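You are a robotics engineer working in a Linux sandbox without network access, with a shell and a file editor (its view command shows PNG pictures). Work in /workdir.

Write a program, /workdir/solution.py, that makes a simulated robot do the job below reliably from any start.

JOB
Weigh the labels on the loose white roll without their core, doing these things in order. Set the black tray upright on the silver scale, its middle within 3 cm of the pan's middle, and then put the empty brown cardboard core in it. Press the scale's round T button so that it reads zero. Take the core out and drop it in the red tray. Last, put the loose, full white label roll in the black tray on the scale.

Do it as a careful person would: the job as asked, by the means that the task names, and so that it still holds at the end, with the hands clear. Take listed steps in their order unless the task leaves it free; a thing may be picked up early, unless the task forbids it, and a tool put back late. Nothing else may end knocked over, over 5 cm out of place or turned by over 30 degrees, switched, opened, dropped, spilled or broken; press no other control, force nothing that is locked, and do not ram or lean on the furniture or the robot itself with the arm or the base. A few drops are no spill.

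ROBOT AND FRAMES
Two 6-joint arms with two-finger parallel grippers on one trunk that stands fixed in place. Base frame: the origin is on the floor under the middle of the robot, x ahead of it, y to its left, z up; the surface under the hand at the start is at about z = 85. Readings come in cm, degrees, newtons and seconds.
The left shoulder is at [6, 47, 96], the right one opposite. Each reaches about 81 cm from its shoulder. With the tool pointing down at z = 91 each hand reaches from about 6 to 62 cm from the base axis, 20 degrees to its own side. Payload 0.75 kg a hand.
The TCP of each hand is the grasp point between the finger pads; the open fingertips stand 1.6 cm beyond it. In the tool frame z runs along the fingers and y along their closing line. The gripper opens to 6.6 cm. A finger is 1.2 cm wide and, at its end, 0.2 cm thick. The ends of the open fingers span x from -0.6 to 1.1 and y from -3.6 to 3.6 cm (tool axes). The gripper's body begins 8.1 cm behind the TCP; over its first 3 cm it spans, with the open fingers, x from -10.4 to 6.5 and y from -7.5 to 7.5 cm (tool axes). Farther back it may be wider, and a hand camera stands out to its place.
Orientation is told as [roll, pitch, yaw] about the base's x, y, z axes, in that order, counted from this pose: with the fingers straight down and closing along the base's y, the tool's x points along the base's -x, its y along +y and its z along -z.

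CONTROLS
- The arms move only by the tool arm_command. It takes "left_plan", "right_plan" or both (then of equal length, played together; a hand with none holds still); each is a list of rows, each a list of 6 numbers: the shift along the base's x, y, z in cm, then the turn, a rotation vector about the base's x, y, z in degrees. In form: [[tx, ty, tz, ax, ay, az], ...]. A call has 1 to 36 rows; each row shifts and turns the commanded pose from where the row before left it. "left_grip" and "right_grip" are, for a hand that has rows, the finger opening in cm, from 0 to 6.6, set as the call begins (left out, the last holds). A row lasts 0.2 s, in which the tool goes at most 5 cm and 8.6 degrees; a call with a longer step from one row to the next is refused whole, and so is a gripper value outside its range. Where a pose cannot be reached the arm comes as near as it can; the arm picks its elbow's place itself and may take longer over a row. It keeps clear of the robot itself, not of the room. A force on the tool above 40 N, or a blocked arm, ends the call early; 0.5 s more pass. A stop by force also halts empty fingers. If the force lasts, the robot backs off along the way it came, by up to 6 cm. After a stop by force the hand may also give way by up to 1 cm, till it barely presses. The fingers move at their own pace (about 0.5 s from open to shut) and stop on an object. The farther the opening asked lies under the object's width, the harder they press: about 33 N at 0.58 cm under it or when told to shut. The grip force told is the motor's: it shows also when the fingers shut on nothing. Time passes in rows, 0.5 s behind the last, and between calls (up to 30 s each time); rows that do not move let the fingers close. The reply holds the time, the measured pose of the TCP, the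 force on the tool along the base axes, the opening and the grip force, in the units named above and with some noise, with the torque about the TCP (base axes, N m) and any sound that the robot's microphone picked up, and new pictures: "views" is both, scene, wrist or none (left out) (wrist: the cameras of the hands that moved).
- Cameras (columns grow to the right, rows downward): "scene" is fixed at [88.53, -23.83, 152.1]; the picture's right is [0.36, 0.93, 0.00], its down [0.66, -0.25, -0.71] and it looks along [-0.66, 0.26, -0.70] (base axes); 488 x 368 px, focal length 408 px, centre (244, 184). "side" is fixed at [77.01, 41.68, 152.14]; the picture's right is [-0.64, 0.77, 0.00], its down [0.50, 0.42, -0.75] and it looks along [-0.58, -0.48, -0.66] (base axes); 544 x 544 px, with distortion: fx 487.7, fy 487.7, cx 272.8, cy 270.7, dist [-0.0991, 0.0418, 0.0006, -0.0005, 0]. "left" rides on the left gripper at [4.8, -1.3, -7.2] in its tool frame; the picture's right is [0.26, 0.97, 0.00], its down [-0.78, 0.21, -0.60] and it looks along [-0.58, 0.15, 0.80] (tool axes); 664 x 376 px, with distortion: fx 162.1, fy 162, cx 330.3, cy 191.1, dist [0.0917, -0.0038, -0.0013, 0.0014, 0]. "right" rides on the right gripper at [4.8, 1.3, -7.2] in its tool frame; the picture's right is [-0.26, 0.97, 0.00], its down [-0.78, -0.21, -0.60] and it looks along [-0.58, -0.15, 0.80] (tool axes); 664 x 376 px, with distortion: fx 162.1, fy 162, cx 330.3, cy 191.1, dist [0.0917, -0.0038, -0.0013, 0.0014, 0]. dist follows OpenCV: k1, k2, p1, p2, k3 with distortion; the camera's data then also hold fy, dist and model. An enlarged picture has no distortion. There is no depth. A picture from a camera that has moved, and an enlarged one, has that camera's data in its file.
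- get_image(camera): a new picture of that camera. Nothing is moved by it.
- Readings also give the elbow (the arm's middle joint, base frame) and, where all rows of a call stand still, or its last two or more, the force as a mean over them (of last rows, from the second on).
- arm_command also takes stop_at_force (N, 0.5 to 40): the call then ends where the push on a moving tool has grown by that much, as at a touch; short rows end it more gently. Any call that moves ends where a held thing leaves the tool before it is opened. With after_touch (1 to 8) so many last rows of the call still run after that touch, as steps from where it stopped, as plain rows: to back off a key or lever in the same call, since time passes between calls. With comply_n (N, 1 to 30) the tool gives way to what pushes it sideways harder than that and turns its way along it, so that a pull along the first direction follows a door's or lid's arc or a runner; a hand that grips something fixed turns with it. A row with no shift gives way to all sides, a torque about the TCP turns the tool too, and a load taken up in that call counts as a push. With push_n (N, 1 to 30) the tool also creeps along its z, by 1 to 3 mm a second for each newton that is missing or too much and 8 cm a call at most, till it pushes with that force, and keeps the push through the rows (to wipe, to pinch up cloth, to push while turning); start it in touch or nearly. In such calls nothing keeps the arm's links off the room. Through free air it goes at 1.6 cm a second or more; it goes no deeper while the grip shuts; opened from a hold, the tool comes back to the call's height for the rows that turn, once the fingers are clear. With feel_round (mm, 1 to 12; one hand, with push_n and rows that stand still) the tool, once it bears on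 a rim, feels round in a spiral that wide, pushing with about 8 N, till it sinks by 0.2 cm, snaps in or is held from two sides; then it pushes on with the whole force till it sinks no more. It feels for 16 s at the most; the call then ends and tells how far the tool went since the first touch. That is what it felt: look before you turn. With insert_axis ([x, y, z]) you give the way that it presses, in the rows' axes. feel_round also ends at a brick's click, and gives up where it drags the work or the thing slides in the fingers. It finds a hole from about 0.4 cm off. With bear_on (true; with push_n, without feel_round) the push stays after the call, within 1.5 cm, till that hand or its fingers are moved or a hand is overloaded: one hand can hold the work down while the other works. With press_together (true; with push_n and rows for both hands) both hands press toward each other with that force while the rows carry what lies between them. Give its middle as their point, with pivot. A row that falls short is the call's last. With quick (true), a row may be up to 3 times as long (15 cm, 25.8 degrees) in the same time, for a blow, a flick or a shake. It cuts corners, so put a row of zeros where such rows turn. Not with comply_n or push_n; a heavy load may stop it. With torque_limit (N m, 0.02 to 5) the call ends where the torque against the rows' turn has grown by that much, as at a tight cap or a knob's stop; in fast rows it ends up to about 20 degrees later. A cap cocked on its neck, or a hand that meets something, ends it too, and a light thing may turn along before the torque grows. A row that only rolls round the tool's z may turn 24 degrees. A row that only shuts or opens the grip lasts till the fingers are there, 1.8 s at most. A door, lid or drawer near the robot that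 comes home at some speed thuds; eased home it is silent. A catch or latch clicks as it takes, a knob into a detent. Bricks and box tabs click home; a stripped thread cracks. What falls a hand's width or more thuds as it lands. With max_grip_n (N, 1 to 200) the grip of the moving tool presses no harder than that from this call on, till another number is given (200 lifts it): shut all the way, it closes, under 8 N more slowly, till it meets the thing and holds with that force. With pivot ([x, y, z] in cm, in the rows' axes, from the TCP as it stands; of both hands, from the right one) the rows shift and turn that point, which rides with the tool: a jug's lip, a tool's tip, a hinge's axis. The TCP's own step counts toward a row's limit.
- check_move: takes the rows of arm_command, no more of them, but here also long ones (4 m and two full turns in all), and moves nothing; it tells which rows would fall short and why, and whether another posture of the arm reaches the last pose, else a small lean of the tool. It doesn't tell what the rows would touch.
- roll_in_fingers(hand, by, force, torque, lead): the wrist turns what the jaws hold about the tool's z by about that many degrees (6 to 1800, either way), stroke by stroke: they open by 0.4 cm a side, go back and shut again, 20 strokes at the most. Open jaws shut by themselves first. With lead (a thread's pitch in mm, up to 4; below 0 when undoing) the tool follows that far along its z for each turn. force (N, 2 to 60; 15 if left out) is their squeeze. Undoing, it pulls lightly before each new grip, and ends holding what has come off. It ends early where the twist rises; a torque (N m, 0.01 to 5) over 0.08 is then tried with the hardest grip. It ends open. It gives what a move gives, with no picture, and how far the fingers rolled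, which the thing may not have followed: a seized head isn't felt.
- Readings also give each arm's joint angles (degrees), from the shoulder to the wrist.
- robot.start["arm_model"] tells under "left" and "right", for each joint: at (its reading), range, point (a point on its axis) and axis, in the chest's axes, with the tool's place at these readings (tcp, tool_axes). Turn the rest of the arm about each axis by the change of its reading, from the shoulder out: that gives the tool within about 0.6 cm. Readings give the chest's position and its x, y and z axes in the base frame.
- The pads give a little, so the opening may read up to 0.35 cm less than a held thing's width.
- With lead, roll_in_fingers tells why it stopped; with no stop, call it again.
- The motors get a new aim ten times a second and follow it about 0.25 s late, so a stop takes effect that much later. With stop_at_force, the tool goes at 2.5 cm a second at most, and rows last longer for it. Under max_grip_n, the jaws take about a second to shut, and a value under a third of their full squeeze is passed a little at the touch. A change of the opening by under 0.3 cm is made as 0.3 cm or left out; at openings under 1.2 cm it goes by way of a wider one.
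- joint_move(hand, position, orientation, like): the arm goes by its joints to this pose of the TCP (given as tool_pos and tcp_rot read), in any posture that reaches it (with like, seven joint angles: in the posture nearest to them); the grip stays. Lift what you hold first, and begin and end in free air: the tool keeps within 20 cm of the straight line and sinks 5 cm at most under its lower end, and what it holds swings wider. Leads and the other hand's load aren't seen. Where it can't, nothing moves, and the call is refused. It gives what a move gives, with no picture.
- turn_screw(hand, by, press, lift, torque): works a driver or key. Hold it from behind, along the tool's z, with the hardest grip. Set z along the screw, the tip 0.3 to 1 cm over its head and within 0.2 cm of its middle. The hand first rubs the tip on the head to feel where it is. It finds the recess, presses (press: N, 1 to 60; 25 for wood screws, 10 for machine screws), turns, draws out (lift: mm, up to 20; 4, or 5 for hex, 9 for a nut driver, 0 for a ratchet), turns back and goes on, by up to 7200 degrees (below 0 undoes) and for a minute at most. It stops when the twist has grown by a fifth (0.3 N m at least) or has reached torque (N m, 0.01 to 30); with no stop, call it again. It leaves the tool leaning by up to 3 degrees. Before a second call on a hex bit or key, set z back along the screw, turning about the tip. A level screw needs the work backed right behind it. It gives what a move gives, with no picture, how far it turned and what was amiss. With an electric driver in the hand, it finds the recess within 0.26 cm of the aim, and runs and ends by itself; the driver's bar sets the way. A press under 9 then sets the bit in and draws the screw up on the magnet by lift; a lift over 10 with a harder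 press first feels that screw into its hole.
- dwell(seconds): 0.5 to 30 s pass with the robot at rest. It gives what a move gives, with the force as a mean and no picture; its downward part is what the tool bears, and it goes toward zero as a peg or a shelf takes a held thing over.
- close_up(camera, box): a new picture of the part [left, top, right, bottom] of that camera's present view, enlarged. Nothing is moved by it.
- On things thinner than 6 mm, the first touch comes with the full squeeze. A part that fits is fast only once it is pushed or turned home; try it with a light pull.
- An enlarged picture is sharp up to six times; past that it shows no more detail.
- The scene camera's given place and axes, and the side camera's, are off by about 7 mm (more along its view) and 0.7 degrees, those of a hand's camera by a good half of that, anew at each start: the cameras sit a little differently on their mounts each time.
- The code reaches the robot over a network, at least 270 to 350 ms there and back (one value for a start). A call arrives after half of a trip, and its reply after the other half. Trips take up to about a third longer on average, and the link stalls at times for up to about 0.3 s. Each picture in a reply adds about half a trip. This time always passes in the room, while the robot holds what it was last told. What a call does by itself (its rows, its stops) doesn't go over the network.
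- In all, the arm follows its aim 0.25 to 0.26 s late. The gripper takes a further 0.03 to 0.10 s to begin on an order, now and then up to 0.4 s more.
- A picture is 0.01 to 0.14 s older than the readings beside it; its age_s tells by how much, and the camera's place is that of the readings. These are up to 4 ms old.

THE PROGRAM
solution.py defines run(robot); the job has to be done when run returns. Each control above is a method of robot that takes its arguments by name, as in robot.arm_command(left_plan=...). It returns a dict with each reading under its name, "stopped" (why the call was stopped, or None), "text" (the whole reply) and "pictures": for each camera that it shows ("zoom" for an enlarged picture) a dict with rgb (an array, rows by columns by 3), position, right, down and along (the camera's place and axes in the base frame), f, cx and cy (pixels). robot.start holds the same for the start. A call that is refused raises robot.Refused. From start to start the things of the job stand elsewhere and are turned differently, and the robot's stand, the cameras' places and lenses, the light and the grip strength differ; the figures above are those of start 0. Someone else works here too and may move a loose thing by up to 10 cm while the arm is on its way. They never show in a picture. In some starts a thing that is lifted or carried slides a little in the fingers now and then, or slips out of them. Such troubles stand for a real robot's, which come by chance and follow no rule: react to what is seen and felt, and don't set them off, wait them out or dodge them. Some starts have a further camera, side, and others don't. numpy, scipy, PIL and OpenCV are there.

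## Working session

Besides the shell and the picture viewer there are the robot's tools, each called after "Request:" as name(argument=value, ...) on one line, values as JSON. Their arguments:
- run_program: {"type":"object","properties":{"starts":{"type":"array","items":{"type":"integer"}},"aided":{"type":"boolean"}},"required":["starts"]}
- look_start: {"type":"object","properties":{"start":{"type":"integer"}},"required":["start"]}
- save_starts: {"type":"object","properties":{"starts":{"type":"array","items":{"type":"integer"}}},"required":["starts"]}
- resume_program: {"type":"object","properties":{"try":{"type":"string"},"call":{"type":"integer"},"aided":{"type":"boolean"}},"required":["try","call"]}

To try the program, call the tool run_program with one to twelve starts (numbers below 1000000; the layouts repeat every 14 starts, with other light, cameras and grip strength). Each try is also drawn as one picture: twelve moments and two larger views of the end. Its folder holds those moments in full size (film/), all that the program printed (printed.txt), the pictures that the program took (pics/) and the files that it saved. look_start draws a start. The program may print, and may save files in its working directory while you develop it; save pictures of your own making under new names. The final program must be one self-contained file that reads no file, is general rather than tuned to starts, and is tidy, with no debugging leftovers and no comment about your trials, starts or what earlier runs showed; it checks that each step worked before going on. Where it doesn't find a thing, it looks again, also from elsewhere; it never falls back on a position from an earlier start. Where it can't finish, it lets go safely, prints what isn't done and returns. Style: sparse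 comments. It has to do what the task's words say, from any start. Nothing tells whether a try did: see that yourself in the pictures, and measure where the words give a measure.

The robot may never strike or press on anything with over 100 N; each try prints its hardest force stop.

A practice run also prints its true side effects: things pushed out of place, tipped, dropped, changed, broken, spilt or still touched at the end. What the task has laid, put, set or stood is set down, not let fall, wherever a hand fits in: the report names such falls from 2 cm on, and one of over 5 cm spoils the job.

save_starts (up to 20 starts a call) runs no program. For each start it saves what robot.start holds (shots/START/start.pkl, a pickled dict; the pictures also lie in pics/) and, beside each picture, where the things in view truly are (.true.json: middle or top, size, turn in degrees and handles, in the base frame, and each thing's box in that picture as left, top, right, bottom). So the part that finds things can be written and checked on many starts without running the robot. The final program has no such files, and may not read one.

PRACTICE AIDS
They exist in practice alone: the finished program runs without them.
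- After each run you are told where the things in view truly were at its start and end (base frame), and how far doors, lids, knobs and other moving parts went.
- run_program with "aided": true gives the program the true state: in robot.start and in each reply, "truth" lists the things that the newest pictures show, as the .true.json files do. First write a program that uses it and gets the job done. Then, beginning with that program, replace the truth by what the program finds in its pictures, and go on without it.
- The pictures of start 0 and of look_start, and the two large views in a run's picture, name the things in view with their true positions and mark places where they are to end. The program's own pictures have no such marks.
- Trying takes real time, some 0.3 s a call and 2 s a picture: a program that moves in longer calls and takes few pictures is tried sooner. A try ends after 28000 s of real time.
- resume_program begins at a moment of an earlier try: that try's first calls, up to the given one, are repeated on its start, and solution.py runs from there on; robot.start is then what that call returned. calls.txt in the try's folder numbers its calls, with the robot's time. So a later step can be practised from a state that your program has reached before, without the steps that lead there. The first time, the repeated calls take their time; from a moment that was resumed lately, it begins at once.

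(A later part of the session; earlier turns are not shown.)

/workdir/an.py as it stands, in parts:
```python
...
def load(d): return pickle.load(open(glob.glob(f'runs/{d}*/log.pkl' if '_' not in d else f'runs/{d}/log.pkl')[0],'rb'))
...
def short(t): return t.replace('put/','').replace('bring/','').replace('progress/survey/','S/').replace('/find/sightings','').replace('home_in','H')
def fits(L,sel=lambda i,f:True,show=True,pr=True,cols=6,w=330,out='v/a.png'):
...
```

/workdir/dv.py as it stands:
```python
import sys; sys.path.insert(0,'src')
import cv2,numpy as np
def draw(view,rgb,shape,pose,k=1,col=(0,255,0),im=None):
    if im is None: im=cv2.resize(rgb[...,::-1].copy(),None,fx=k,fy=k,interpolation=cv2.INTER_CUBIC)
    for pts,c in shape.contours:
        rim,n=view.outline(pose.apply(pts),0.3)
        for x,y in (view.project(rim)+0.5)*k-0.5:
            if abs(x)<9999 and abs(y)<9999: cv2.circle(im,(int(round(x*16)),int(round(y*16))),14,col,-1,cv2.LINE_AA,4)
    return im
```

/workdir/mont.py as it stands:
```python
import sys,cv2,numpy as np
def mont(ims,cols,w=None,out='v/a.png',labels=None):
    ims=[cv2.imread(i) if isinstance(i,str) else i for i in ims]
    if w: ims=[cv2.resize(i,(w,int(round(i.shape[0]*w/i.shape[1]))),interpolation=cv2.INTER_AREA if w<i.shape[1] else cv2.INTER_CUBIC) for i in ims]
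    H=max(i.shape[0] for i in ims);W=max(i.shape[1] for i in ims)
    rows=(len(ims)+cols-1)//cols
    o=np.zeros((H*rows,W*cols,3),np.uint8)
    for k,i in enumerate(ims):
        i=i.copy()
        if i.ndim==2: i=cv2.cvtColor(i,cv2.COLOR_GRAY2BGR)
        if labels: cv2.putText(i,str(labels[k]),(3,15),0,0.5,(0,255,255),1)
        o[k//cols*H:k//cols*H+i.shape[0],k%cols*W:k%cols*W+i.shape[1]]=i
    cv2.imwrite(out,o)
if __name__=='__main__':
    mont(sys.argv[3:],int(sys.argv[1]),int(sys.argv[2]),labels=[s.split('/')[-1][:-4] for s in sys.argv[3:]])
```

Request:
run_program(starts=[2,3,5,6,7,8], aided=true)

```text
start 2: the program ran to its end; ended at 240 s after 163 calls; force stops 0; side effects: none; picture: runs/010_start2/film.png
truly, at the start (base frame, cm): weighing tray middle [36.6, 25.6, 86.1], turned -135.0 degrees; parts scale pan top [49.8, 0.0, 86.8], turned -90.0 degrees; empty label core middle [42.8, -18.1, 86.3], turned -63.0 degrees; parts scale tare button middle [39.4, -5.5, 86.9], slid to -0.0 (shut 0.0, open 0.2); reject tray middle [29.0, -14.0, 86.1], turned -90.0 degrees; spare label roll middle [31.9, 3.2, 86.3], turned -54.0 degrees; 1000 microfarad 16 volt radial capacitor middle [29.0, -11.4, 86.0], turned 0.0 degrees; 1000 microfarad 16 volt radial capacitor middle [29.0, -14.0, 86.0], turned 8.0 degrees; 1000 microfarad 16 volt radial capacitor middle [29.0, -16.6, 86.0], turned 16.0 degrees; tester cover middle [51.4, -17.8, 92.0], turned to -0.0 degrees (shut 0.0, open 100.0); parts scale middle [48.0, 0.0, 85.9], turned -90.0 degrees; printer switch middle [53.3, 16.7, 91.3], slid to 0.0 (shut 0.0, open 1.4); tester start key middle [50.8, -26.5, 90.2], slid to -0.0 (shut 0.0, open 0.2); print key middle [53.1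, 23.5, 90.7], slid to -0.0 (shut 0.0, open 0.2); tester switch middle [50.5, -31.3, 90.8], slid to 0.0 (shut 0.0, open 1.4); label printer middle [56.1, 20.0, 87.7], turned -90.0 degrees
truly, at the end (base frame, cm): weighing tray middle [49.2, 0.1, 87.9], turned -151.0 degrees; parts scale pan top [49.8, 0.0, 86.8], turned -90.0 degrees; empty label core middle [26.9, -10.5, 87.2], turned -92.0 degrees; parts scale tare button middle [39.4, -5.5, 86.9], slid to -0.0 (shut 0.0, open 0.2); reject tray middle [28.9, -14.0, 86.1], turned -90.0 degrees; spare label roll middle [49.4, -0.1, 88.5], turned -59.0 degrees; 1000 microfarad 16 volt radial capacitor middle [29.0, -16.6, 86.0], turned 16.0 degrees; 1000 microfarad 16 volt radial capacitor middle [28.9, -14.0, 86.0], turned 8.0 degrees; 1000 microfarad 16 volt radial capacitor middle [28.8, -11.1, 86.0], turned 1.0 degrees; tester switch middle [50.5, -31.3, 90.8], slid to 0.0 (shut 0.0, open 1.4); tester start key middle [50.8, -26.5, 90.2], slid to -0.0 (shut 0.0, open 0.2); print key middle [53.1, 23.5, 90.7], slid to -0.0 (shut 0.0, open 0.2); tester cover middle [51.4, -17.8, 92.0], turned to -0.0 degrees (shut 0.0, open 100.0); tester dial middle [56.8, -27.5, 90.9], turned to 0.0 degrees (shut 0.0, open 120.0); printer switch middle [53.3, 16.7, 91.3], slid to 0.0 (shut 0.0, open 1.4); capacitor tester middle [56.0, -24.0, 90.0], turned -90.0 degrees
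truly, parts that move: parts scale tare button slides from 0 (shut) to 2 (open) mm: -0 at the start, -0 to 2 on the way, -0 at the end; tester cover turns from 0 (shut) to 100 (open) degrees: -0 at the start, -0 to -0 on the way, -0 at the end; printer switch slides from 0 (shut) to 14 (open) mm: 0 at the start, 0 to 0 on the way, 0 at the end; tester start key slides from 0 (shut) to 2 (open) mm: -0 at the start, -0 to -0 on the way, -0 at the end; print key slides from 0 (shut) to 2 (open) mm: -0 at the start, -0 to -0 on the way, -0 at the end; tester switch slides from 0 (shut) to 14 (open) mm: 0 at the start, 0 to 0 on the way, 0 at the end; tester dial turns from 0 (shut) to 120 (open) degrees: 0 at the start, 0 to 0 on the way, 0 at the end; printer lid turns from 0 (shut) to 100 (open) degrees: -0 at the start, -0 to -0 on the way, -0 at the end
Next: set the black tray on the scale
  plan black tray left az -45 lean 28 twist -15 wall [-5.38  0.07] off [0. 0. 0.] t 7.2
Next: put the core in the black tray
  plan core right az 30 lean 28 twist -0 wall [-0.06 -0.03] off [-2.34  1.24 -0.1 ] t 61.7
Trouble: the core is not where it was expected
Next: put the core in the black tray
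  plan core right az 45 lean 28 twist -15 wall [-0.05 -0.05] off [-2.34  1.24 -0.1 ] t 79.5
Next: zero the scale
Next: drop the core in the red tray
  plan core left az -45 lean 28 twist -5 wall [-0.05  0.05] off [-2.08  1.77 -0.04] t 150.1
Next: put the label roll in the black tray
  plan label roll left az -45 lean 28 twist -5 wall [-0.05  0.05] off [-1.8   1.07  0.14] t 196.8
Done: the scale shows the weight of the labels without their core.
cpu 14 clock 238 calls 163

start 3: the program ran to its end; ended at 226 s after 148 calls; force stops 0; side effects: none; picture: runs/010_start3/film.png
truly, at the start (base frame, cm): weighing tray middle [36.9, 29.4, 86.1], turned 36.0 degrees; parts scale pan top [49.8, 0.0, 86.8], turned -90.0 degrees; empty label core middle [40.7, -23.8, 86.3], turned 131.0 degrees; parts scale tare button middle [39.4, -5.5, 86.9], slid to -0.0 (shut 0.0, open 0.2); reject tray middle [29.0, -14.0, 86.1], turned -90.0 degrees; spare label roll middle [25.8, 4.0, 86.3], turned 100.0 degrees; 1000 microfarad 16 volt radial capacitor middle [29.0, -16.6, 86.0], turned 16.0 degrees; 1000 microfarad 16 volt radial capacitor middle [29.0, -14.0, 86.0], turned 8.0 degrees; 1000 microfarad 16 volt radial capacitor middle [29.0, -11.4, 86.0], turned 0.0 degrees; tester cover middle [51.4, -17.8, 92.0], turned to -0.0 degrees (shut 0.0, open 100.0); tester start key middle [50.8, -26.5, 90.2], slid to -0.0 (shut 0.0, open 0.2); tester switch middle [50.5, -31.3, 90.8], slid to 0.0 (shut 0.0, open 1.4); parts scale middle [48.0, 0.0, 85.9], turned -90.0 degrees; tester dial middle [56.8, -27.5, 90.9], turned to 0.0 degrees (shut 0.0, open 120.0); capacitor tester middle [56.0, -24.0, 90.0], turned -90.0 degrees; printer switch middle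 [53.3, 16.7, 91.3], slid to 0.0 (shut 0.0, open 1.4)
truly, at the end (base frame, cm): weighing tray middle [50.0, 0.3, 87.9], turned 40.0 degrees; parts scale pan top [49.8, 0.0, 86.8], turned -90.0 degrees; empty label core middle [27.1, -17.6, 87.2], turned 131.0 degrees; parts scale tare button middle [39.4, -5.5, 86.9], slid to -0.0 (shut 0.0, open 0.2); reject tray middle [29.0, -14.0, 86.1], turned -90.0 degrees; spare label roll middle [50.1, 0.3, 88.5], turned 96.0 degrees; 1000 microfarad 16 volt radial capacitor middle [29.0, -16.6, 86.0], turned 16.0 degrees; 1000 microfarad 16 volt radial capacitor middle [29.0, -14.0, 86.0], turned 8.0 degrees; 1000 microfarad 16 volt radial capacitor middle [29.0, -11.4, 86.0], turned 0.0 degrees; tester switch middle [50.5, -31.3, 90.8], slid to 0.0 (shut 0.0, open 1.4); tester start key middle [50.8, -26.5, 90.2], slid to -0.0 (shut 0.0, open 0.2); print key middle [53.1, 23.5, 90.7], slid to -0.0 (shut 0.0, open 0.2); tester cover middle [51.4, -17.8, 92.0], turned to -0.0 degrees (shut 0.0, open 100.0); printer switch middle [53.3, 16.7, 91.3], slid to 0.0 (shut 0.0, open 1.4); tester dial middle [56.8, -27.5, 90.9], turned to 0.0 degrees (shut 0.0, open 120.0); capacitor tester middle [56.0, -24.0, 90.0], turned -90.0 degrees
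truly, parts that move: parts scale tare button slides from 0 (shut) to 2 (open) mm: -0 at the start, -0 to 2 on the way, -0 at the end; tester cover turns from 0 (shut) to 100 (open) degrees: -0 at the start, -0 to -0 on the way, -0 at the end; tester start key slides from 0 (shut) to 2 (open) mm: -0 at the start, -0 to -0 on the way, -0 at the end; tester switch slides from 0 (shut) to 14 (open) mm: 0 at the start, 0 to 0 on the way, 0 at the end; tester dial turns from 0 (shut) to 120 (open) degrees: 0 at the start, 0 to 0 on the way, 0 at the end; printer switch slides from 0 (shut) to 14 (open) mm: 0 at the start, 0 to 0 on the way, 0 at the end; print key slides from 0 (shut) to 2 (open) mm: -0 at the start, -0 to -0 on the way, -0 at the end; printer lid turns from 0 (shut) to 100 (open) degrees: -0 at the start, -0 to -0 on the way, -0 at the end
Next: set the black tray on the scale
  plan black tray left az -54 lean 28 twist 4 wall [-5.38  0.07] off [0. 0. 0.] t 6.8
Next: put the core in the black tray
  plan core right az 30 lean 28 twist 10 wall [-0.06 -0.03] off [1.13 0.96 0.02] t 62.0
Next: zero the scale
Next: drop the core in the red tray
  plan core left az -45 lean 35 twist -5 wall [-0.1  0.1] off [ 1.03  1.03 -0.59] t 135.6
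Next: put the label roll in the black tray
  plan label roll left az -45 lean 28 twist -5 wall [-0.05  0.05] off [ 1.32  0.59 -0.25] t 180.5
Done: the scale shows the weight of the labels without their core.
cpu 13 clock 224 calls 148

start 5: the program ran to its end; ended at 287 s after 205 calls; force stops 0; side effects: none; picture: runs/010_start5/film.png
truly, at the start (base frame, cm): weighing tray middle [34.4, 19.8, 86.1], turned -136.0 degrees; parts scale pan top [49.8, 0.0, 86.8], turned -90.0 degrees; empty label core middle [31.4, -25.5, 86.3], turned -26.0 degrees; parts scale tare button middle [39.4, -5.5, 86.9], slid to -0.0 (shut 0.0, open 0.2); reject tray middle [29.0, -14.0, 86.1], turned -90.0 degrees; spare label roll middle [23.3, 2.0, 86.3], turned 105.0 degrees; 1000 microfarad 16 volt radial capacitor middle [29.0, -16.6, 86.0], turned 16.0 degrees; 1000 microfarad 16 volt radial capacitor middle [29.0, -14.0, 86.0], turned 8.0 degrees; 1000 microfarad 16 volt radial capacitor middle [29.0, -11.4, 86.0], turned 0.0 degrees; tester cover middle [51.4, -17.8, 92.0], turned to -0.0 degrees (shut 0.0, open 100.0); tester start key middle [50.8, -26.5, 90.2], slid to -0.0 (shut 0.0, open 0.2); tester switch middle [50.5, -31.3, 90.8], slid to 0.0 (shut 0.0, open 1.4); parts scale middle [48.0, 0.0, 85.9], turned -90.0 degrees; printer switch middle [53.3, 16.7, 91.3], slid to 0.0 (shut 0.0, open 1.4); tester dial middle [56.8, -27.5, 90.9], turned to 0.0 degrees (shut 0.0, open 120.0); capacitor tester middle [56.0, -24.0, 90.0], turned -90.0 degrees
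truly, at the end (base frame, cm): weighing tray middle [50.4, -0.3, 87.9], turned -139.0 degrees; parts scale pan top [49.8, 0.0, 86.8], turned -90.0 degrees; empty label core middle [31.2, -17.7, 87.2], turned -52.0 degrees; parts scale tare button middle [39.4, -5.5, 86.9], slid to -0.0 (shut 0.0, open 0.2); reject tray middle [29.0, -14.0, 86.1], turned -90.0 degrees; spare label roll middle [50.8, -0.7, 88.5], turned 88.0 degrees; 1000 microfarad 16 volt radial capacitor middle [29.0, -16.6, 86.0], turned 16.0 degrees; 1000 microfarad 16 volt radial capacitor middle [29.0, -14.0, 86.0], turned 8.0 degrees; 1000 microfarad 16 volt radial capacitor middle [29.0, -11.4, 86.0], turned 0.0 degrees; tester switch middle [50.5, -31.3, 90.8], slid to 0.0 (shut 0.0, open 1.4); tester start key middle [50.8, -26.5, 90.2], slid to -0.0 (shut 0.0, open 0.2); tester cover middle [51.4, -17.8, 92.0], turned to -0.0 degrees (shut 0.0, open 100.0); print key middle [53.1, 23.5, 90.7], slid to -0.0 (shut 0.0, open 0.2); tester dial middle [56.8, -27.5, 90.9], turned to 0.0 degrees (shut 0.0, open 120.0); printer switch middle [53.3, 16.7, 91.3], slid to 0.0 (shut 0.0, open 1.4); capacitor tester middle [56.0, -24.0, 90.0], turned -90.0 degrees
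truly, parts that move: parts scale tare button slides from 0 (shut) to 2 (open) mm: -0 at the start, -0 to 2 on the way, -0 at the end; tester cover turns from 0 (shut) to 100 (open) degrees: -0 at the start, -0 to -0 on the way, -0 at the end; tester start key slides from 0 (shut) to 2 (open) mm: -0 at the start, -0 to -0 on the way, -0 at the end; tester switch slides from 0 (shut) to 14 (open) mm: 0 at the start, 0 to 0 on the way, 0 at the end; printer switch slides from 0 (shut) to 14 (open) mm: 0 at the start, 0 to 0 on the way, 0 at the end; tester dial turns from 0 (shut) to 120 (open) degrees: 0 at the start, 0 to 0 on the way, 0 at the end; print key slides from 0 (shut) to 2 (open) mm: -0 at the start, -0 to -0 on the way, -0 at the end; printer lid turns from 0 (shut) to 100 (open) degrees: -0 at the start, -0 to -0 on the way, -0 at the end
Next: set the black tray on the scale
  plan black tray left az -46 lean 28 twist 6 wall [5.38 0.07] off [0. 0. 0.] t 6.7
Trouble: the black tray is not where it was expected
Next: set the black tray on the scale
  plan black tray left az -45 lean 28 twist -5 wall [-5.38  0.07] off [0. 0. 0.] t 27.6
Next: put the core in the black tray
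  plan core right az 45 lean 28 twist -5 wall [-0.05 -0.05] off [ 1.66  0.89 -0.12] t 71.2
Next: zero the scale
Next: drop the core in the red tray
  plan core right az 60 lean 28 twist -20 wall [-0.03 -0.06] off [0.52 1.5  0.06] t 156.6
Next: put the label roll in the black tray
  plan label roll left az -60 lean 35 twist 10 wall [-0.07  0.13] off [1.1  1.28 0.5 ] t 205.4
Trouble: stopped in row 3 (left hand): the held thing left the tool; the commanded pose is now the measured one
Next: put the label roll in the black tray
  plan label roll left az -30 lean 28 twist -20 wall [-0.06  0.03] off [ 0.83  1.22 -0.04] t 238.8
Done: the scale shows the weight of the labels without their core.
cpu 17 clock 284 calls 205

start 6: the program ran to its end; ended at 220 s after 150 calls; force stops 0; side effects: none; picture: runs/010_start6/film.png
truly, at the start (base frame, cm): weighing tray middle [40.2, 25.4, 86.1], turned -34.0 degrees; parts scale pan top [54.8, -5.0, 86.8], turned -90.0 degrees; empty label core middle [41.6, -30.4, 86.3], turned -34.0 degrees; parts scale tare button middle [44.4, -10.5, 86.9], slid to -0.0 (shut 0.0, open 0.2); reject tray middle [34.0, -19.0, 86.1], turned -90.0 degrees; spare label roll middle [34.3, 5.6, 86.3], turned -70.0 degrees; 1000 microfarad 16 volt radial capacitor middle [34.0, -16.4, 86.0], turned 0.0 degrees; 1000 microfarad 16 volt radial capacitor middle [34.0, -19.0, 86.0], turned 8.0 degrees; 1000 microfarad 16 volt radial capacitor middle [34.0, -21.6, 86.0], turned 16.0 degrees; tester cover middle [56.4, -22.8, 92.0], turned to -0.0 degrees (shut 0.0, open 100.0); parts scale middle [53.0, -5.0, 85.9], turned -90.0 degrees; tester start key middle [55.8, -31.5, 90.2], slid to -0.0 (shut 0.0, open 0.2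); printer switch middle [58.3, 11.7, 91.3], slid to 0.0 (shut 0.0, open 1.4); tester switch middle [55.5, -36.3, 90.8], slid to 0.0 (shut 0.0, open 1.4); print key middle [58.1, 18.5, 90.7], slid to -0.0 (shut 0.0, open 0.2); tester dial middle [61.8, -32.5, 90.9], turned to 0.0 degrees (shut 0.0, open 120.0)
truly, at the end (base frame, cm): weighing tray middle [55.1, -5.8, 87.9], turned -113.0 degrees; parts scale pan top [54.8, -5.0, 86.8], turned -90.0 degrees; empty label core middle [36.6, -23.4, 86.7], turned -1.0 degrees; parts scale tare button middle [44.4, -10.5, 86.9], slid to -0.0 (shut 0.0, open 0.2); reject tray middle [34.6, -19.8, 86.1], turned -89.0 degrees; spare label roll middle [55.0, -6.1, 88.5], turned -95.0 degrees; 1000 microfarad 16 volt radial capacitor middle [34.3, -21.6, 86.1], turned 22.0 degrees; 1000 microfarad 16 volt radial capacitor middle [34.5, -19.3, 86.1], turned 9.0 degrees; 1000 microfarad 16 volt radial capacitor middle [34.4, -16.7, 86.1], turned 1.0 degrees; tester switch middle [55.5, -36.3, 90.8], slid to 0.0 (shut 0.0, open 1.4); tester start key middle [55.8, -31.5, 90.2], slid to -0.0 (shut 0.0, open 0.2); tester cover middle [56.4, -22.8, 92.0], turned to -0.0 degrees (shut 0.0, open 100.0); print key middle [58.1, 18.5, 90.7], slid to -0.0 (shut 0.0, open 0.2); tester dial middle [61.8, -32.5, 90.9], turned to 0.0 degrees (shut 0.0, open 120.0); capacitor tester middle [61.0, -29.0, 90.0], turned -90.0 degrees; lot card middle [57.0, 52.0, 85.0], turned -90.0 degrees
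truly, parts that move: parts scale tare button slides from 0 (shut) to 2 (open) mm: -0 at the start, -0 to 2 on the way, -0 at the end; tester cover turns from 0 (shut) to 100 (open) degrees: -0 at the start, -0 to -0 on the way, -0 at the end; tester start key slides from 0 (shut) to 2 (open) mm: -0 at the start, -0 to -0 on the way, -0 at the end; printer switch slides from 0 (shut) to 14 (open) mm: 0 at the start, 0 to 0 on the way, 0 at the end; tester switch slides from 0 (shut) to 14 (open) mm: 0 at the start, 0 to 0 on the way, 0 at the end; print key slides from 0 (shut) to 2 (open) mm: -0 at the start, -0 to -0 on the way, -0 at the end; tester dial turns from 0 (shut) to 120 (open) degrees: 0 at the start, 0 to 0 on the way, 0 at the end; printer lid turns from 0 (shut) to 100 (open) degrees: -0 at the start, -0 to -0 on the way, -0 at the end
Next: set the black tray on the scale
  plan black tray left az 58 lean 42 twist -78 wall [5.38 0.22] off [0. 0. 0.] t 6.7
Next: put the core in the black tray
  plan core right az 15 lean 28 twist 5 wall [-0.07 -0.02] off [ 0.2  -1.59  0.2 ] t 56.7
Next: zero the scale
Next: drop the core in the red tray
  plan core right az 15 lean 28 twist 25 wall [-0.07 -0.02] off [ 0.68  0.5  -0.83] t 130.2
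Next: put the label roll in the black tray
  plan label roll right az 45 lean 28 twist -25 wall [-0.05 -0.05] off [ 0.9  -0.35 -0.3 ] t 172.0
Done: the scale shows the weight of the labels without their core.
cpu 12 clock 214 calls 150

start 7: the program ran to its end; ended at 245 s after 155 calls; force stops 0; side effects: none; picture: runs/010_start7/film.png
truly, at the start (base frame, cm): weighing tray middle [29.8, 22.4, 86.1], turned 11.0 degrees; parts scale pan top [49.8, 0.0, 86.8], turned -90.0 degrees; empty label core middle [42.0, -28.1, 86.3], turned 106.0 degrees; parts scale tare button middle [39.4, -5.5, 86.9], slid to -0.0 (shut 0.0, open 0.2); reject tray middle [29.0, -14.0, 86.1], turned -90.0 degrees; spare label roll middle [23.1, 12.5, 86.3], turned -176.0 degrees; 1000 microfarad 16 volt radial capacitor middle [29.0, -16.6, 86.0], turned 16.0 degrees; 1000 microfarad 16 volt radial capacitor middle [29.0, -14.0, 86.0], turned 8.0 degrees; 1000 microfarad 16 volt radial capacitor middle [29.0, -11.4, 86.0], turned 0.0 degrees; tester cover middle [51.4, -17.8, 92.0], turned to -0.0 degrees (shut 0.0, open 100.0); tester start key middle [50.8, -26.5, 90.2], slid to -0.0 (shut 0.0, open 0.2); tester switch middle [50.5, -31.3, 90.8], slid to 0.0 (shut 0.0, open 1.4); parts scale middle [48.0, 0.0, 85.9], turned -90.0 degrees; tester dial middle [56.8, -27.5, 90.9], turned to 0.0 degrees (shut 0.0, open 120.0); capacitor tester middle [56.0, -24.0, 90.0], turned -90.0 degrees; printer switch middle [53.3, 16.7, 91.3], slid to 0.0 (shut 0.0, open 1.4)
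truly, at the end (base frame, cm): weighing tray middle [48.8, 0.2, 87.9], turned 40.0 degrees; parts scale pan top [49.8, 0.0, 86.8], turned -90.0 degrees; empty label core middle [26.8, -17.9, 86.7], turned 111.0 degrees; parts scale tare button middle [39.4, -5.5, 86.9], slid to -0.0 (shut 0.0, open 0.2); reject tray middle [29.0, -14.0, 86.1], turned -90.0 degrees; spare label roll middle [48.7, 0.1, 88.5], turned 179.0 degrees; 1000 microfarad 16 volt radial capacitor middle [29.0, -16.6, 86.0], turned 16.0 degrees; 1000 microfarad 16 volt radial capacitor middle [29.0, -14.0, 86.0], turned 8.0 degrees; 1000 microfarad 16 volt radial capacitor middle [29.0, -11.4, 86.0], turned 0.0 degrees; tester switch middle [50.5, -31.3, 90.8], slid to 0.0 (shut 0.0, open 1.4); tester start key middle [50.8, -26.5, 90.2], slid to -0.0 (shut 0.0, open 0.2); print key middle [53.1, 23.5, 90.7], slid to -0.0 (shut 0.0, open 0.2); tester cover middle [51.4, -17.8, 92.0], turned to -0.0 degrees (shut 0.0, open 100.0); printer switch middle [53.3, 16.7, 91.3], slid to 0.0 (shut 0.0, open 1.4); tester dial middle [56.8, -27.5, 90.9], turned to 0.0 degrees (shut 0.0, open 120.0); capacitor tester middle [56.0, -24.0, 90.0], turned -90.0 degrees
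truly, parts that move: parts scale tare button slides from 0 (shut) to 2 (open) mm: -0 at the start, -0 to 2 on the way, -0 at the end; tester cover turns from 0 (shut) to 100 (open) degrees: -0 at the start, -0 to -0 on the way, -0 at the end; tester start key slides from 0 (shut) to 2 (open) mm: -0 at the start, -0 to -0 on the way, -0 at the end; tester switch slides from 0 (shut) to 14 (open) mm: 0 at the start, 0 to 0 on the way, 0 at the end; tester dial turns from 0 (shut) to 120 (open) degrees: 0 at the start, 0 to 0 on the way, 0 at the end; printer switch slides from 0 (shut) to 14 (open) mm: 0 at the start, 0 to 0 on the way, 0 at the end; print key slides from 0 (shut) to 2 (open) mm: -0 at the start, -0 to -0 on the way, -0 at the end; printer lid turns from 0 (shut) to 100 (open) degrees: -0 at the start, -0 to -0 on the way, -0 at the end
Next: set the black tray on the scale
  plan black tray left az -78 lean 28 twist 28 wall [-5.38  0.07] off [0. 0. 0.] t 6.6
Trouble: the black tray is not where it was expected
Next: set the black tray on the scale
  plan black tray left az -79 lean 28 twist 29 wall [-5.38  0.07] off [0. 0. 0.] t 30.8
Next: put the core in the black tray
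  plan core right az 30 lean 28 twist 10 wall [-0.06 -0.03] off [-1.39  0.89 -0.06] t 76.6
Next: zero the scale
Next: drop the core in the red tray
  plan core left az -45 lean 35 twist -5 wall [-0.1  0.1] off [-0.68  1.19 -1.18] t 152.3
Next: put the label roll in the black tray
  plan label roll left az -45 lean 28 twist -5 wall [-0.05  0.05] off [-0.14  0.25 -0.1 ] t 199.4
Done: the scale shows the weight of the labels without their core.
cpu 13 clock 242 calls 155

start 8: the program ran to its end; ended at 277 s after 191 calls; force stops 0; side effects: none; picture: runs/010_start8/film.png
truly, at the start (base frame, cm): weighing tray middle [37.4, 28.6, 86.1], turned 37.0 degrees; parts scale pan top [49.8, 0.0, 86.8], turned -90.0 degrees; empty label core middle [39.0, -27.8, 86.3], turned -168.0 degrees; parts scale tare button middle [39.4, -5.5, 86.9], slid to -0.0 (shut 0.0, open 0.2); reject tray middle [29.0, -14.0, 86.1], turned -90.0 degrees; spare label roll middle [24.4, 10.8, 86.3], turned -149.0 degrees; 1000 microfarad 16 volt radial capacitor middle [29.0, -11.4, 86.0], turned 0.0 degrees; 1000 microfarad 16 volt radial capacitor middle [29.0, -14.0, 86.0], turned 8.0 degrees; 1000 microfarad 16 volt radial capacitor middle [29.0, -16.6, 86.0], turned 16.0 degrees; tester cover middle [51.4, -17.8, 92.0], turned to -0.0 degrees (shut 0.0, open 100.0); tester start key middle [50.8, -26.5, 90.2], slid to -0.0 (shut 0.0, open 0.2); parts scale middle [48.0, 0.0, 85.9], turned -90.0 degrees; tester switch middle [50.5, -31.3, 90.8], slid to 0.0 (shut 0.0, open 1.4); printer switch middle [53.3, 16.7, 91.3], slid to 0.0 (shut 0.0, open 1.4); tester dial middle [56.8, -27.5, 90.9], turned to 0.0 degrees (shut 0.0, open 120.0); capacitor tester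 middle [56.0, -24.0, 90.0], turned -90.0 degrees
truly, at the end (base frame, cm): weighing tray middle [49.6, 0.3, 87.9], turned 39.0 degrees; parts scale pan top [49.8, 0.0, 86.8], turned -90.0 degrees; empty label core middle [27.0, -17.0, 87.2], turned 172.0 degrees; parts scale tare button middle [39.4, -5.5, 86.9], slid to -0.0 (shut 0.0, open 0.2); reject tray middle [29.0, -14.0, 86.1], turned -90.0 degrees; spare label roll middle [49.8, 0.6, 88.5], turned -155.0 degrees; 1000 microfarad 16 volt radial capacitor middle [29.0, -16.6, 86.0], turned 16.0 degrees; 1000 microfarad 16 volt radial capacitor middle [29.0, -14.0, 86.0], turned 8.0 degrees; 1000 microfarad 16 volt radial capacitor middle [29.0, -11.4, 86.0], turned 0.0 degrees; tester switch middle [50.5, -31.3, 90.8], slid to 0.0 (shut 0.0, open 1.4); tester start key middle [50.8, -26.5, 90.2], slid to -0.0 (shut 0.0, open 0.2); tester cover middle [51.4, -17.8, 92.0], turned to -0.0 degrees (shut 0.0, open 100.0); print key middle [53.1, 23.5, 90.7], slid to -0.0 (shut 0.0, open 0.2); tester dial middle [56.8, -27.5, 90.9], turned to 0.0 degrees (shut 0.0, open 120.0); printer switch middle [53.3, 16.7, 91.3], slid to 0.0 (shut 0.0, open 1.4); capacitor tester middle [56.0, -24.0, 90.0], turned -90.0 degrees
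truly, parts that move: parts scale tare button slides from 0 (shut) to 2 (open) mm: -0 at the start, -0 to 2 on the way, -0 at the end; tester cover turns from 0 (shut) to 100 (open) degrees: -0 at the start, -0 to -0 on the way, -0 at the end; tester start key slides from 0 (shut) to 2 (open) mm: -0 at the start, -0 to -0 on the way, -0 at the end; tester switch slides from 0 (shut) to 14 (open) mm: 0 at the start, 0 to 0 on the way, 0 at the end; printer switch slides from 0 (shut) to 14 (open) mm: 0 at the start, 0 to 0 on the way, 0 at the end; tester dial turns from 0 (shut) to 120 (open) degrees: 0 at the start, 0 to 0 on the way, 0 at the end; print key slides from 0 (shut) to 2 (open) mm: -0 at the start, -0 to -0 on the way, -0 at the end; printer lid turns from 0 (shut) to 100 (open) degrees: -0 at the start, -0 to -0 on the way, -0 at the end
Next: set the black tray on the scale
  plan black tray left az -53 lean 28 twist 3 wall [-5.38  0.07] off [0. 0. 0.] t 7.0
Trouble: the black tray is not where it was expected
Next: set the black tray on the scale
  plan black tray left az -49 lean 28 twist -1 wall [-5.38  0.07] off [0. 0. 0.] t 31.7
Next: put the core in the black tray
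  plan core right az 30 lean 28 twist 10 wall [-0.06 -0.03] off [-0.85 -0.05 -0.28] t 78.4
Next: zero the scale
Next: drop the core in the red tray
  plan core left az -45 lean 42 twist -5 wall [-0.16  0.16] off [-0.55 -1.06 -0.05] t 152.9
Trouble: the core is not in the fingers
Next: drop the core in the red tray
  plan core left az -45 lean 42 twist -15 wall [-0.16  0.16] off [ 1.13 -1.72 -1.1 ] t 185.9
Next: put the label roll in the black tray
  plan label roll left az -45 lean 28 twist -5 wall [-0.05  0.05] off [-0.51 -0.77 -0.75] t 231.7
Done: the scale shows the weight of the labels without their core.
cpu 17 clock 276 calls 191
```

```bash
cd /workdir && cat > t8.py <<'EOF'
from an import *
import sys
def moves_of(d):
    L=load(d); last={}
    for i,f in enumerate(L):
        if 'args' in f or f['kind']=='start':
            for n,t in f['T'].items():
                c=np.array(t['centre'])
                if n in last and np.linalg.norm(c-last[n])>1.0: print(d,i,'t%.0f'%f['clock'],short(f['tag']),n,last[n],'->',c)
                if n not in last or np.linalg.norm(c-last[n])>1.0: last[n]=c
if __name__=='__main__':
    for d in sys.argv[1:]: moves_of(d)
EOF
python3 t8.py 010_start2 010_start5 010_start7 010_start8 | grep -v carry | cut -c1-170
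```

```text
010_start2 95 t53 set_down/_move/move weighing tray [49.6  0.1 89.7] -> [49.2  0.1 88. ]
010_start2 136 t73 pick/H/settle/_move/move empty label core [ 42.8 -18.1  86.3] -> [ 40.5 -12.7  86.3]
010_start2 205 t112 settle/_move/move empty label core [49.5 -0.4 92.2] -> [49.5 -0.3 91.2]
010_start2 207 t114 set_down/_move/move empty label core [49.5 -0.3 91.2] -> [49.5  0.  88.5]
010_start2 303 t185 discard/settle/_move/move empty label core [ 27.2 -10.7  90.8] -> [ 27.4 -11.4  89.3]
010_start2 305 t188 discard/_move/move empty label core [ 27.4 -11.4  89.3] -> [ 27.3 -10.3  88. ]
010_start2 355 t227 settle/_move/move spare label roll [48.8  0.1 92.2] -> [49.1  0.  91.1]
010_start2 357 t229 set_down/_move/move spare label roll [49.1  0.  91.1] -> [49.3  0.  88.5]
010_start5 33 t21 pick/H/settle/_move/move weighing tray [34.4 19.8 86.1] -> [39.1 23.  86.1]
010_start5 35 t22 pick/H/view/picture weighing tray [39.1 23.  86.1] -> [41.4 24.6 86.1]
010_start5 208 t114 settle/_move/move empty label core [50.9 -0.4 92.1] -> [50.4  0.  90.7]
010_start5 210 t115 settle/_move/move empty label core [50.4  0.  90.7] -> [50.8  0.4 91.8]
010_start5 212 t117 settle/_move/move empty label core [50.8  0.4 91.8] -> [50.4  0.  90.8]
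010_start5 218 t121 set_down/_move/move empty label core [50.4  0.  90.8] -> [50.5  0.  88.6]
010_start5 324 t196 discard/settle/_move/move empty label core [ 30.5 -17.   91.5] -> [ 30.4 -16.7  90.2]
010_start5 326 t199 discard/_move/move empty label core [ 30.4 -16.7  90.2] -> [ 30.9 -17.3  88.7]
010_start5 328 t200 discard/release/grip empty label core [ 30.9 -17.3  88.7] -> [ 31.2 -17.7  87.2]
010_start5 444 t270 settle/_move/move spare label roll [50.5 -0.3 92. ] -> [50.4 -0.2 90.5]
010_start5 446 t271 settle/_move/move spare label roll [50.4 -0.2 90.5] -> [50.6 -0.8 91.3]
010_start5 452 t275 set_down/_move/move spare label roll [50.6 -0.8 91.3] -> [50.6 -0.5 88.5]
010_start7 30 t23 pick/H/settle/_move/move weighing tray [29.8 22.4 86.1] -> [32.4 23.2 86.1]
010_start7 32 t24 pick/H/view/picture weighing tray [32.4 23.2 86.1] -> [35.  24.  86.1]
010_start7 93 t67 set_down/_move/move weighing tray [48.8  0.4 89.7] -> [48.8  0.2 87.9]
010_start7 163 t112 settle/_move/move empty label core [48.5  0.7 92. ] -> [49.5 -0.2 91. ]
010_start7 167 t115 set_down/_move/move empty label core [49.5 -0.2 91. ] -> [49.8  0.1 88.5]
010_start7 260 t187 discard/settle/_move/move empty label core [ 27.5 -17.3  90.8] -> [ 27.3 -16.7  89.1]
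010_start7 264 t190 discard/_move/move empty label core [ 27.3 -16.7  89.1] -> [ 26.8 -17.8  88.7]
010_start7 266 t193 discard/release/grip empty label core [ 26.8 -17.8  88.7] -> [ 26.8 -17.9  86.7]
010_start7 314 t230 settle/_move/move spare label roll [48.8  0.5 92.6] -> [48.6  0.4 91. ]
010_start7 318 t233 set_down/_move/move spare label roll [48.6  0.4 91. ] -> [48.6  0.1 88.6]
010_start8 36 t25 pick/H/settle/_move/move weighing tray [37.4 28.6 86.1] -> [38.2 20.3 86.1]
010_start8 38 t26 pick/H/view/picture weighing tray [38.2 20.3 86.1] -> [38.3 19.  86.1]
010_start8 111 t70 set_down/_move/move weighing tray [49.7 -0.1 89.9] -> [49.6  0.3 87.9]
010_start8 173 t114 settle/_move/move empty label core [49.6 -0.1 92.2] -> [49.   0.6 91.1]
010_start8 175 t116 set_down/_move/move empty label core [49.   0.6 91.1] -> [49.   0.8 88.6]
010_start8 342 t221 discard/settle/_move/move empty label core [ 27.6 -16.8  90.6] -> [ 27.7 -16.1  89.2]
010_start8 344 t223 discard/_move/move empty label core [ 27.7 -16.1  89.2] -> [ 27.4 -16.7  88.3]
010_start8 346 t225 discard/release/grip empty label core [ 27.4 -16.7  88.3] -> [ 27.  -17.   87.2]
010_start8 412 t265 settle/_move/move spare label roll [50.3  0.5 92.6] -> [49.7  0.8 91.2]
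010_start8 414 t266 set_down/_move/move spare label roll [49.7  0.8 91.2] -> [49.6  0.7 88.9]
```

View /workdir/runs/010_start8/film.png

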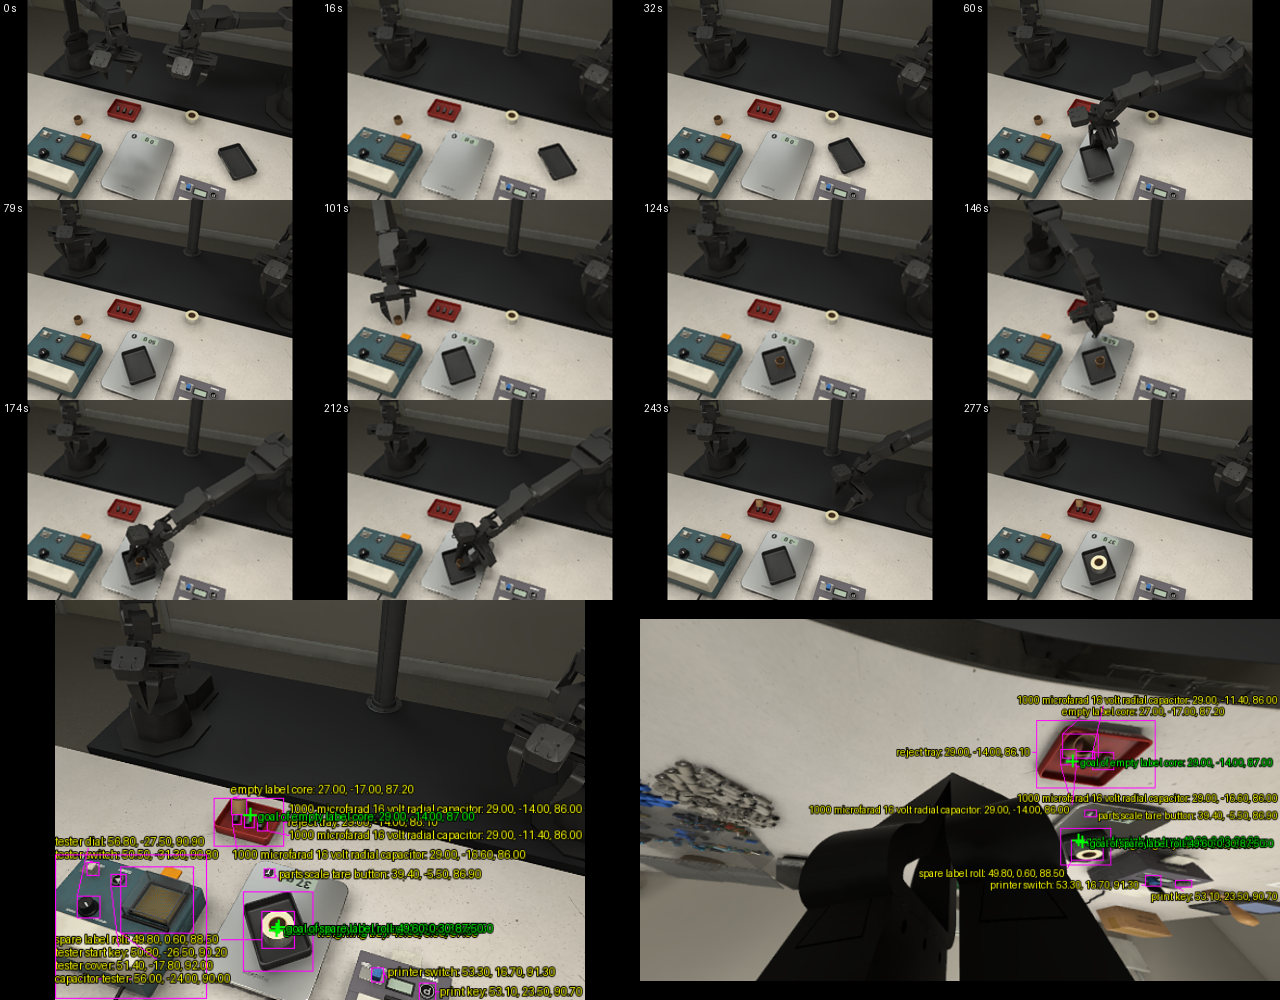

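```bash
cd /workdir && python3 - <<'EOF'
from an import *
import json,glob
j=json.load(open(glob.glob('shots/8/pics/*scene.true.json')[0]))
print(str(j)[:300])
for t in (j if isinstance(j,list) else j.get('things',[])):
    if 'goal' in t['name'] or 'reject' in t['name'] or 'core' in t['name']: print(t)
L=load('010_start8')
for i,f in enumerate(L):
    if 'args' in f and 160<f['clock']<184 and f['kind']=='arm_command':
        print(i,'t%.0f'%f['clock'],short(f['tag']),np.array(f['left_tool_pos']),f['left_finger_gap'],f['left_gripper_force'],np.array(f['left_force']),f['T']['empty label core']['centre'],f['T']['weighing tray']['centre'])
fits(L,lambda i,f:160<f['clock']<222 and f['pic'][1]=='left' and f['share']>0.45,cols=4,w=440)
EOF
```

```text
{'time_s': 0.0, 'things': [{'name': 'weighing tray', 'centre': [37.4, 28.6, 86.1], 'size': [11.0, 8.0, 2.2], 'yaw': 37.0, 'tilt': 0, 'foot_top_z': [85.0, 87.2], 'box': [350, 263, 423, 333]}, {'name': 'parts scale pan', 'top': [49.8, 0.0, 86.8], 'size': [14.6, 14.0], 'yaw': -90.0}, {'name': 'empty la
{'name': 'empty label core', 'centre': [39.0, -27.8, 86.3], 'size': [2.8, 2.7, 2.6], 'yaw': -168.0, 'tilt': 0, 'foot_top_z': [85.0, 87.6], 'box': [85, 212, 102, 231]}
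{'name': 'reject tray', 'centre': [29.0, -14.0, 86.1], 'size': [11.0, 8.0, 2.2], 'yaw': -90.0, 'tilt': 0, 'foot_top_z': [85.0, 87.2], 'box': [146, 182, 210, 226]}Traceback (most recent call last):
  File "<stdin>", line 9, in <module>
KeyError: 'clock'
```

View /workdir/v/a.png

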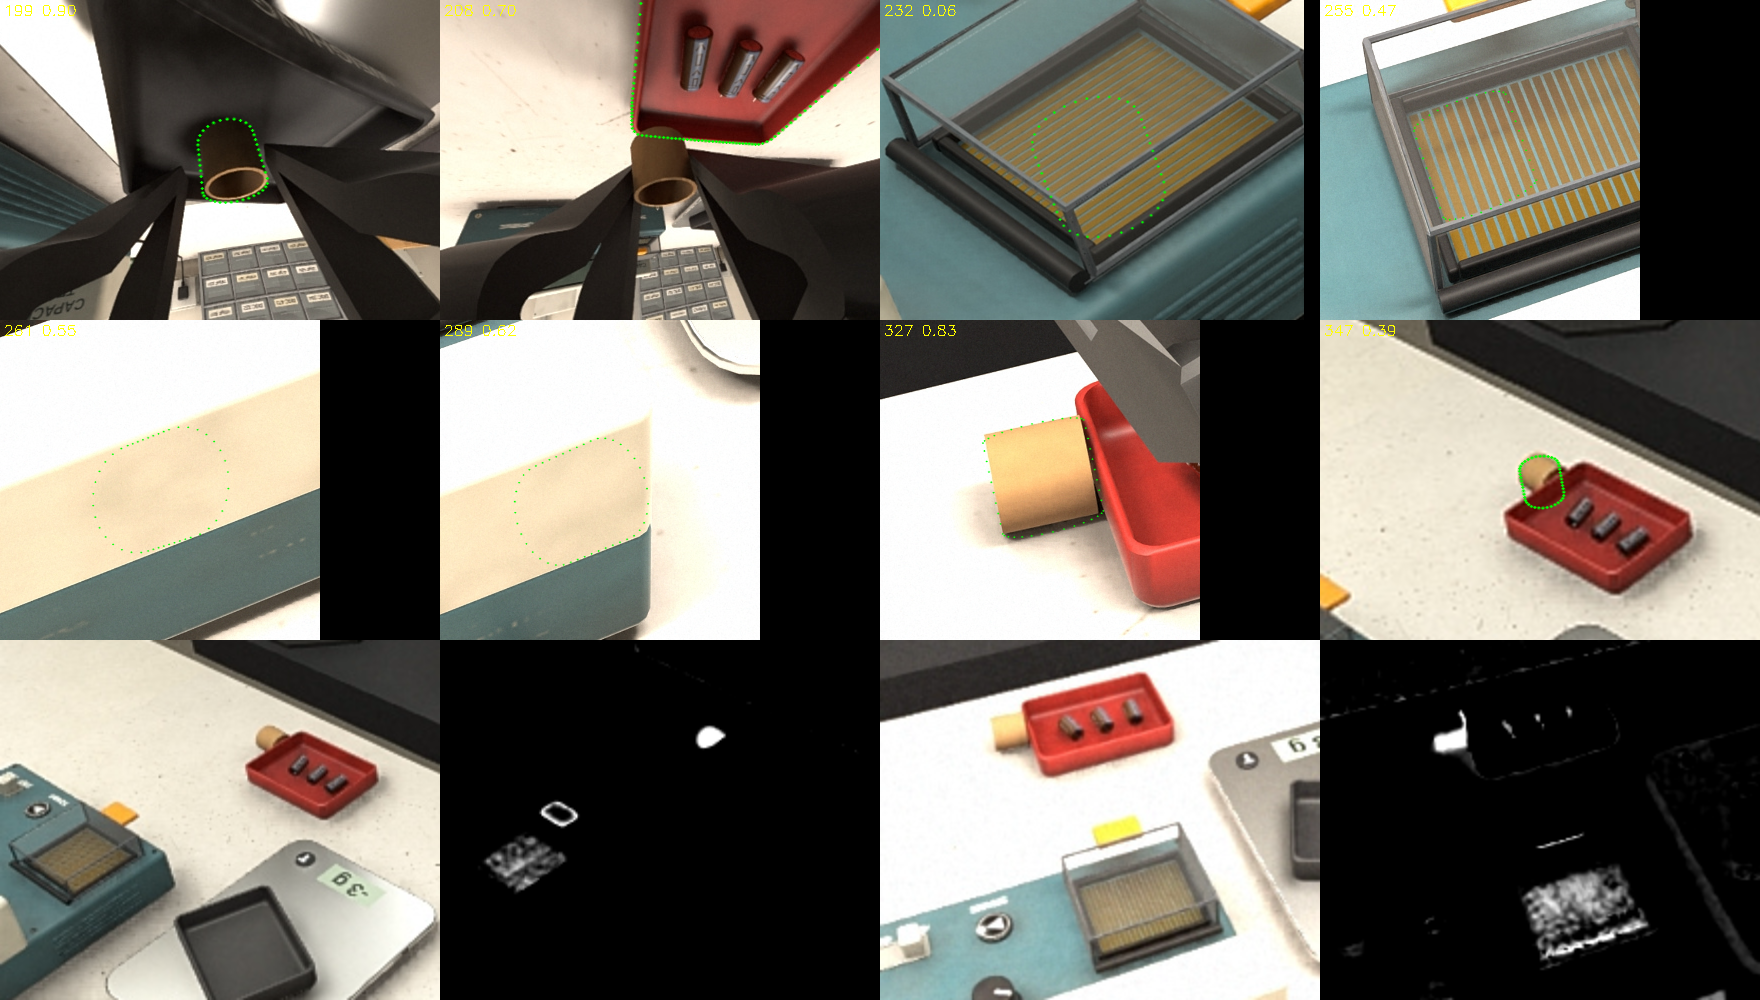

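```bash
cd /workdir && cat >> an.py <<'EOF'
def calls(L,t0,t1,hand,names=('empty label core',)):
    for i,f in enumerate(L):
        if 'args' in f and 'clock' in f and t0<f['clock']<t1 and f['kind']=='arm_command':
            print(i,'t%.0f'%f['clock'],short(f['tag']).replace('/_move/move',''),np.array(f[hand+'_tool_pos']),f[hand+'_finger_gap'],f[hand+'_gripper_force'],np.array(f[hand+'_force']),*[(f['T'][n]['centre'],f['T'][n].get('tilt')) for n in names])
EOF
python3 - <<'EOF'
from an import *
L=load('010_start8')
calls(L,160,184,'left')
fits(L,lambda i,f:160<f['clock']<222 and f['pic'][1]=='left' and f['share']>0.45,cols=4,w=440)
EOF
```

```text
239 t161 discard/pick/H/view/picture [ 44.13   4.76 102.49] 4.51 0.1 [-11.1  14.   -2.5] ([49.0, 0.7, 88.5], 0)
253 t164 discard/pick/H/settle [47.02  3.39 94.91] 4.51 0.1 [-13.2  14.5  -0.4] ([49.0, 0.7, 88.5], 0)
255 t164 discard/pick/H/view/picture [47.06  3.36 94.93] 4.51 0.2 [-12.8  12.6   0.7] ([49.0, 0.7, 88.5], 0)
259 t167 discard/pick/H/settle [47.72  2.07 92.5 ] 4.51 0.0 [-13.   13.7   0.3] ([49.0, 0.7, 88.5], 0)
261 t168 discard/pick/H/view/picture [47.75  2.03 92.43] 4.51 0.0 [-13.2  13.8   0.8] ([49.0, 0.7, 88.5], 0)
263 t169 discard/pick/H/settle [48.01  1.44 92.18] 4.51 0.0 [-13.5  16.8   0.3] ([49.0, 0.7, 88.5], 0)
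265 t170 discard/pick/H/view/picture [48.03  1.4  92.18] 4.51 0.1 [-12.1  15.2   0.8] ([49.0, 0.7, 88.5], 0)
267 t172 discard/pick/H/settle [48.98  0.38 89.26] 4.51 0.0 [-13.8  16.5   2.2] ([49.0, 0.7, 88.5], 0)
269 t173 discard/pick/H/view/picture [49.02  0.35 89.18] 4.51 0.1 [-12.9  15.1   1.8] ([49.0, 0.7, 88.5], 0)
273 t174 discard/pick/H/settle [50.69 -0.85 88.77] 4.51 0.1 [-16.7  17.1   0.6] ([49.0, 0.7, 88.5], 0)
275 t178 discard/pick/grip [50.89 -0.93 88.86] 1.92 8.2 [-2.2  0.4  4.9] ([49.4, 1.2, 88.5], 0)
276 t180 withdraw/release/grip [50.9  -0.92 88.83] 2.54 0.1 [-1.1 -0.2  3.3] ([49.4, 1.2, 88.5], 0)
277 t181 withdraw/park/settle [50.91 -0.95 91.63] 2.54 0.1 [ -1.3   2.5 -10.5] ([49.4, 1.2, 88.5], 0)
279 t183 withdraw/park [48.08  1.85 99.02] 2.54 0.0 [ 15.6 -18.4   0.2] ([49.4, 1.2, 88.5], 0)
242 t161 discard/pick/H/spot/match left core 0.97 [ 0.72  0.13 -1.38] tilt 8
249 t161 discard/pick/H/spot/match left core 0.74 [ 0.59  0.11 -1.3 ] tilt 83
256 t164 discard/pick/H/spot/match left core 0.78 [-0.05 -0.08 -0.51] tilt 2
262 t168 discard/pick/H/spot/match left core 0.84 [ 0.32 -0.57 -0.74] tilt 5
266 t170 discard/pick/H/spot/match left core 0.83 [ 0.27 -0.51 -0.67] tilt 4
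270 t173 discard/pick/H/spot/match left core 0.63 [ 0.23 -0.62 -0.8 ] tilt 3
271 t173 discard/pick/H/spot/match left core 0.72 [ 1.85 -1.59 -1.15] tilt 9
272 t173 discard/pick/H/spot/match left core 0.61 [ 0.21 -0.6  -0.8 ] tilt 3
300 t195 discard/pick/H/spot/match left core 0.80 [ 0.83 -0.32 -1.1 ] tilt 43
301 t195 discard/pick/H/spot/match left core 0.80 [ 0.94 -0.18 -1.06] tilt 43
313 t198 discard/pick/H/spot/match left core 0.75 [-0.   -0.15 -0.6 ] tilt 1
319 t202 discard/pick/H/spot/match left core 0.80 [ 0.32 -0.59 -0.73] tilt 5
323 t204 discard/pick/H/spot/match left core 0.85 [ 0.34 -0.55 -0.74] tilt 4
329 t208 discard/pick/H/spot/match left core 0.61 [ 0.21 -0.65 -0.8 ] tilt 4
330 t208 discard/pick/H/spot/match left core 0.60 [ 0.19 -0.63 -0.79] tilt 4
341 t220 discard/spot/match left red tray 0.65 [ 0.7   0.19 -0.51] tilt 2
```

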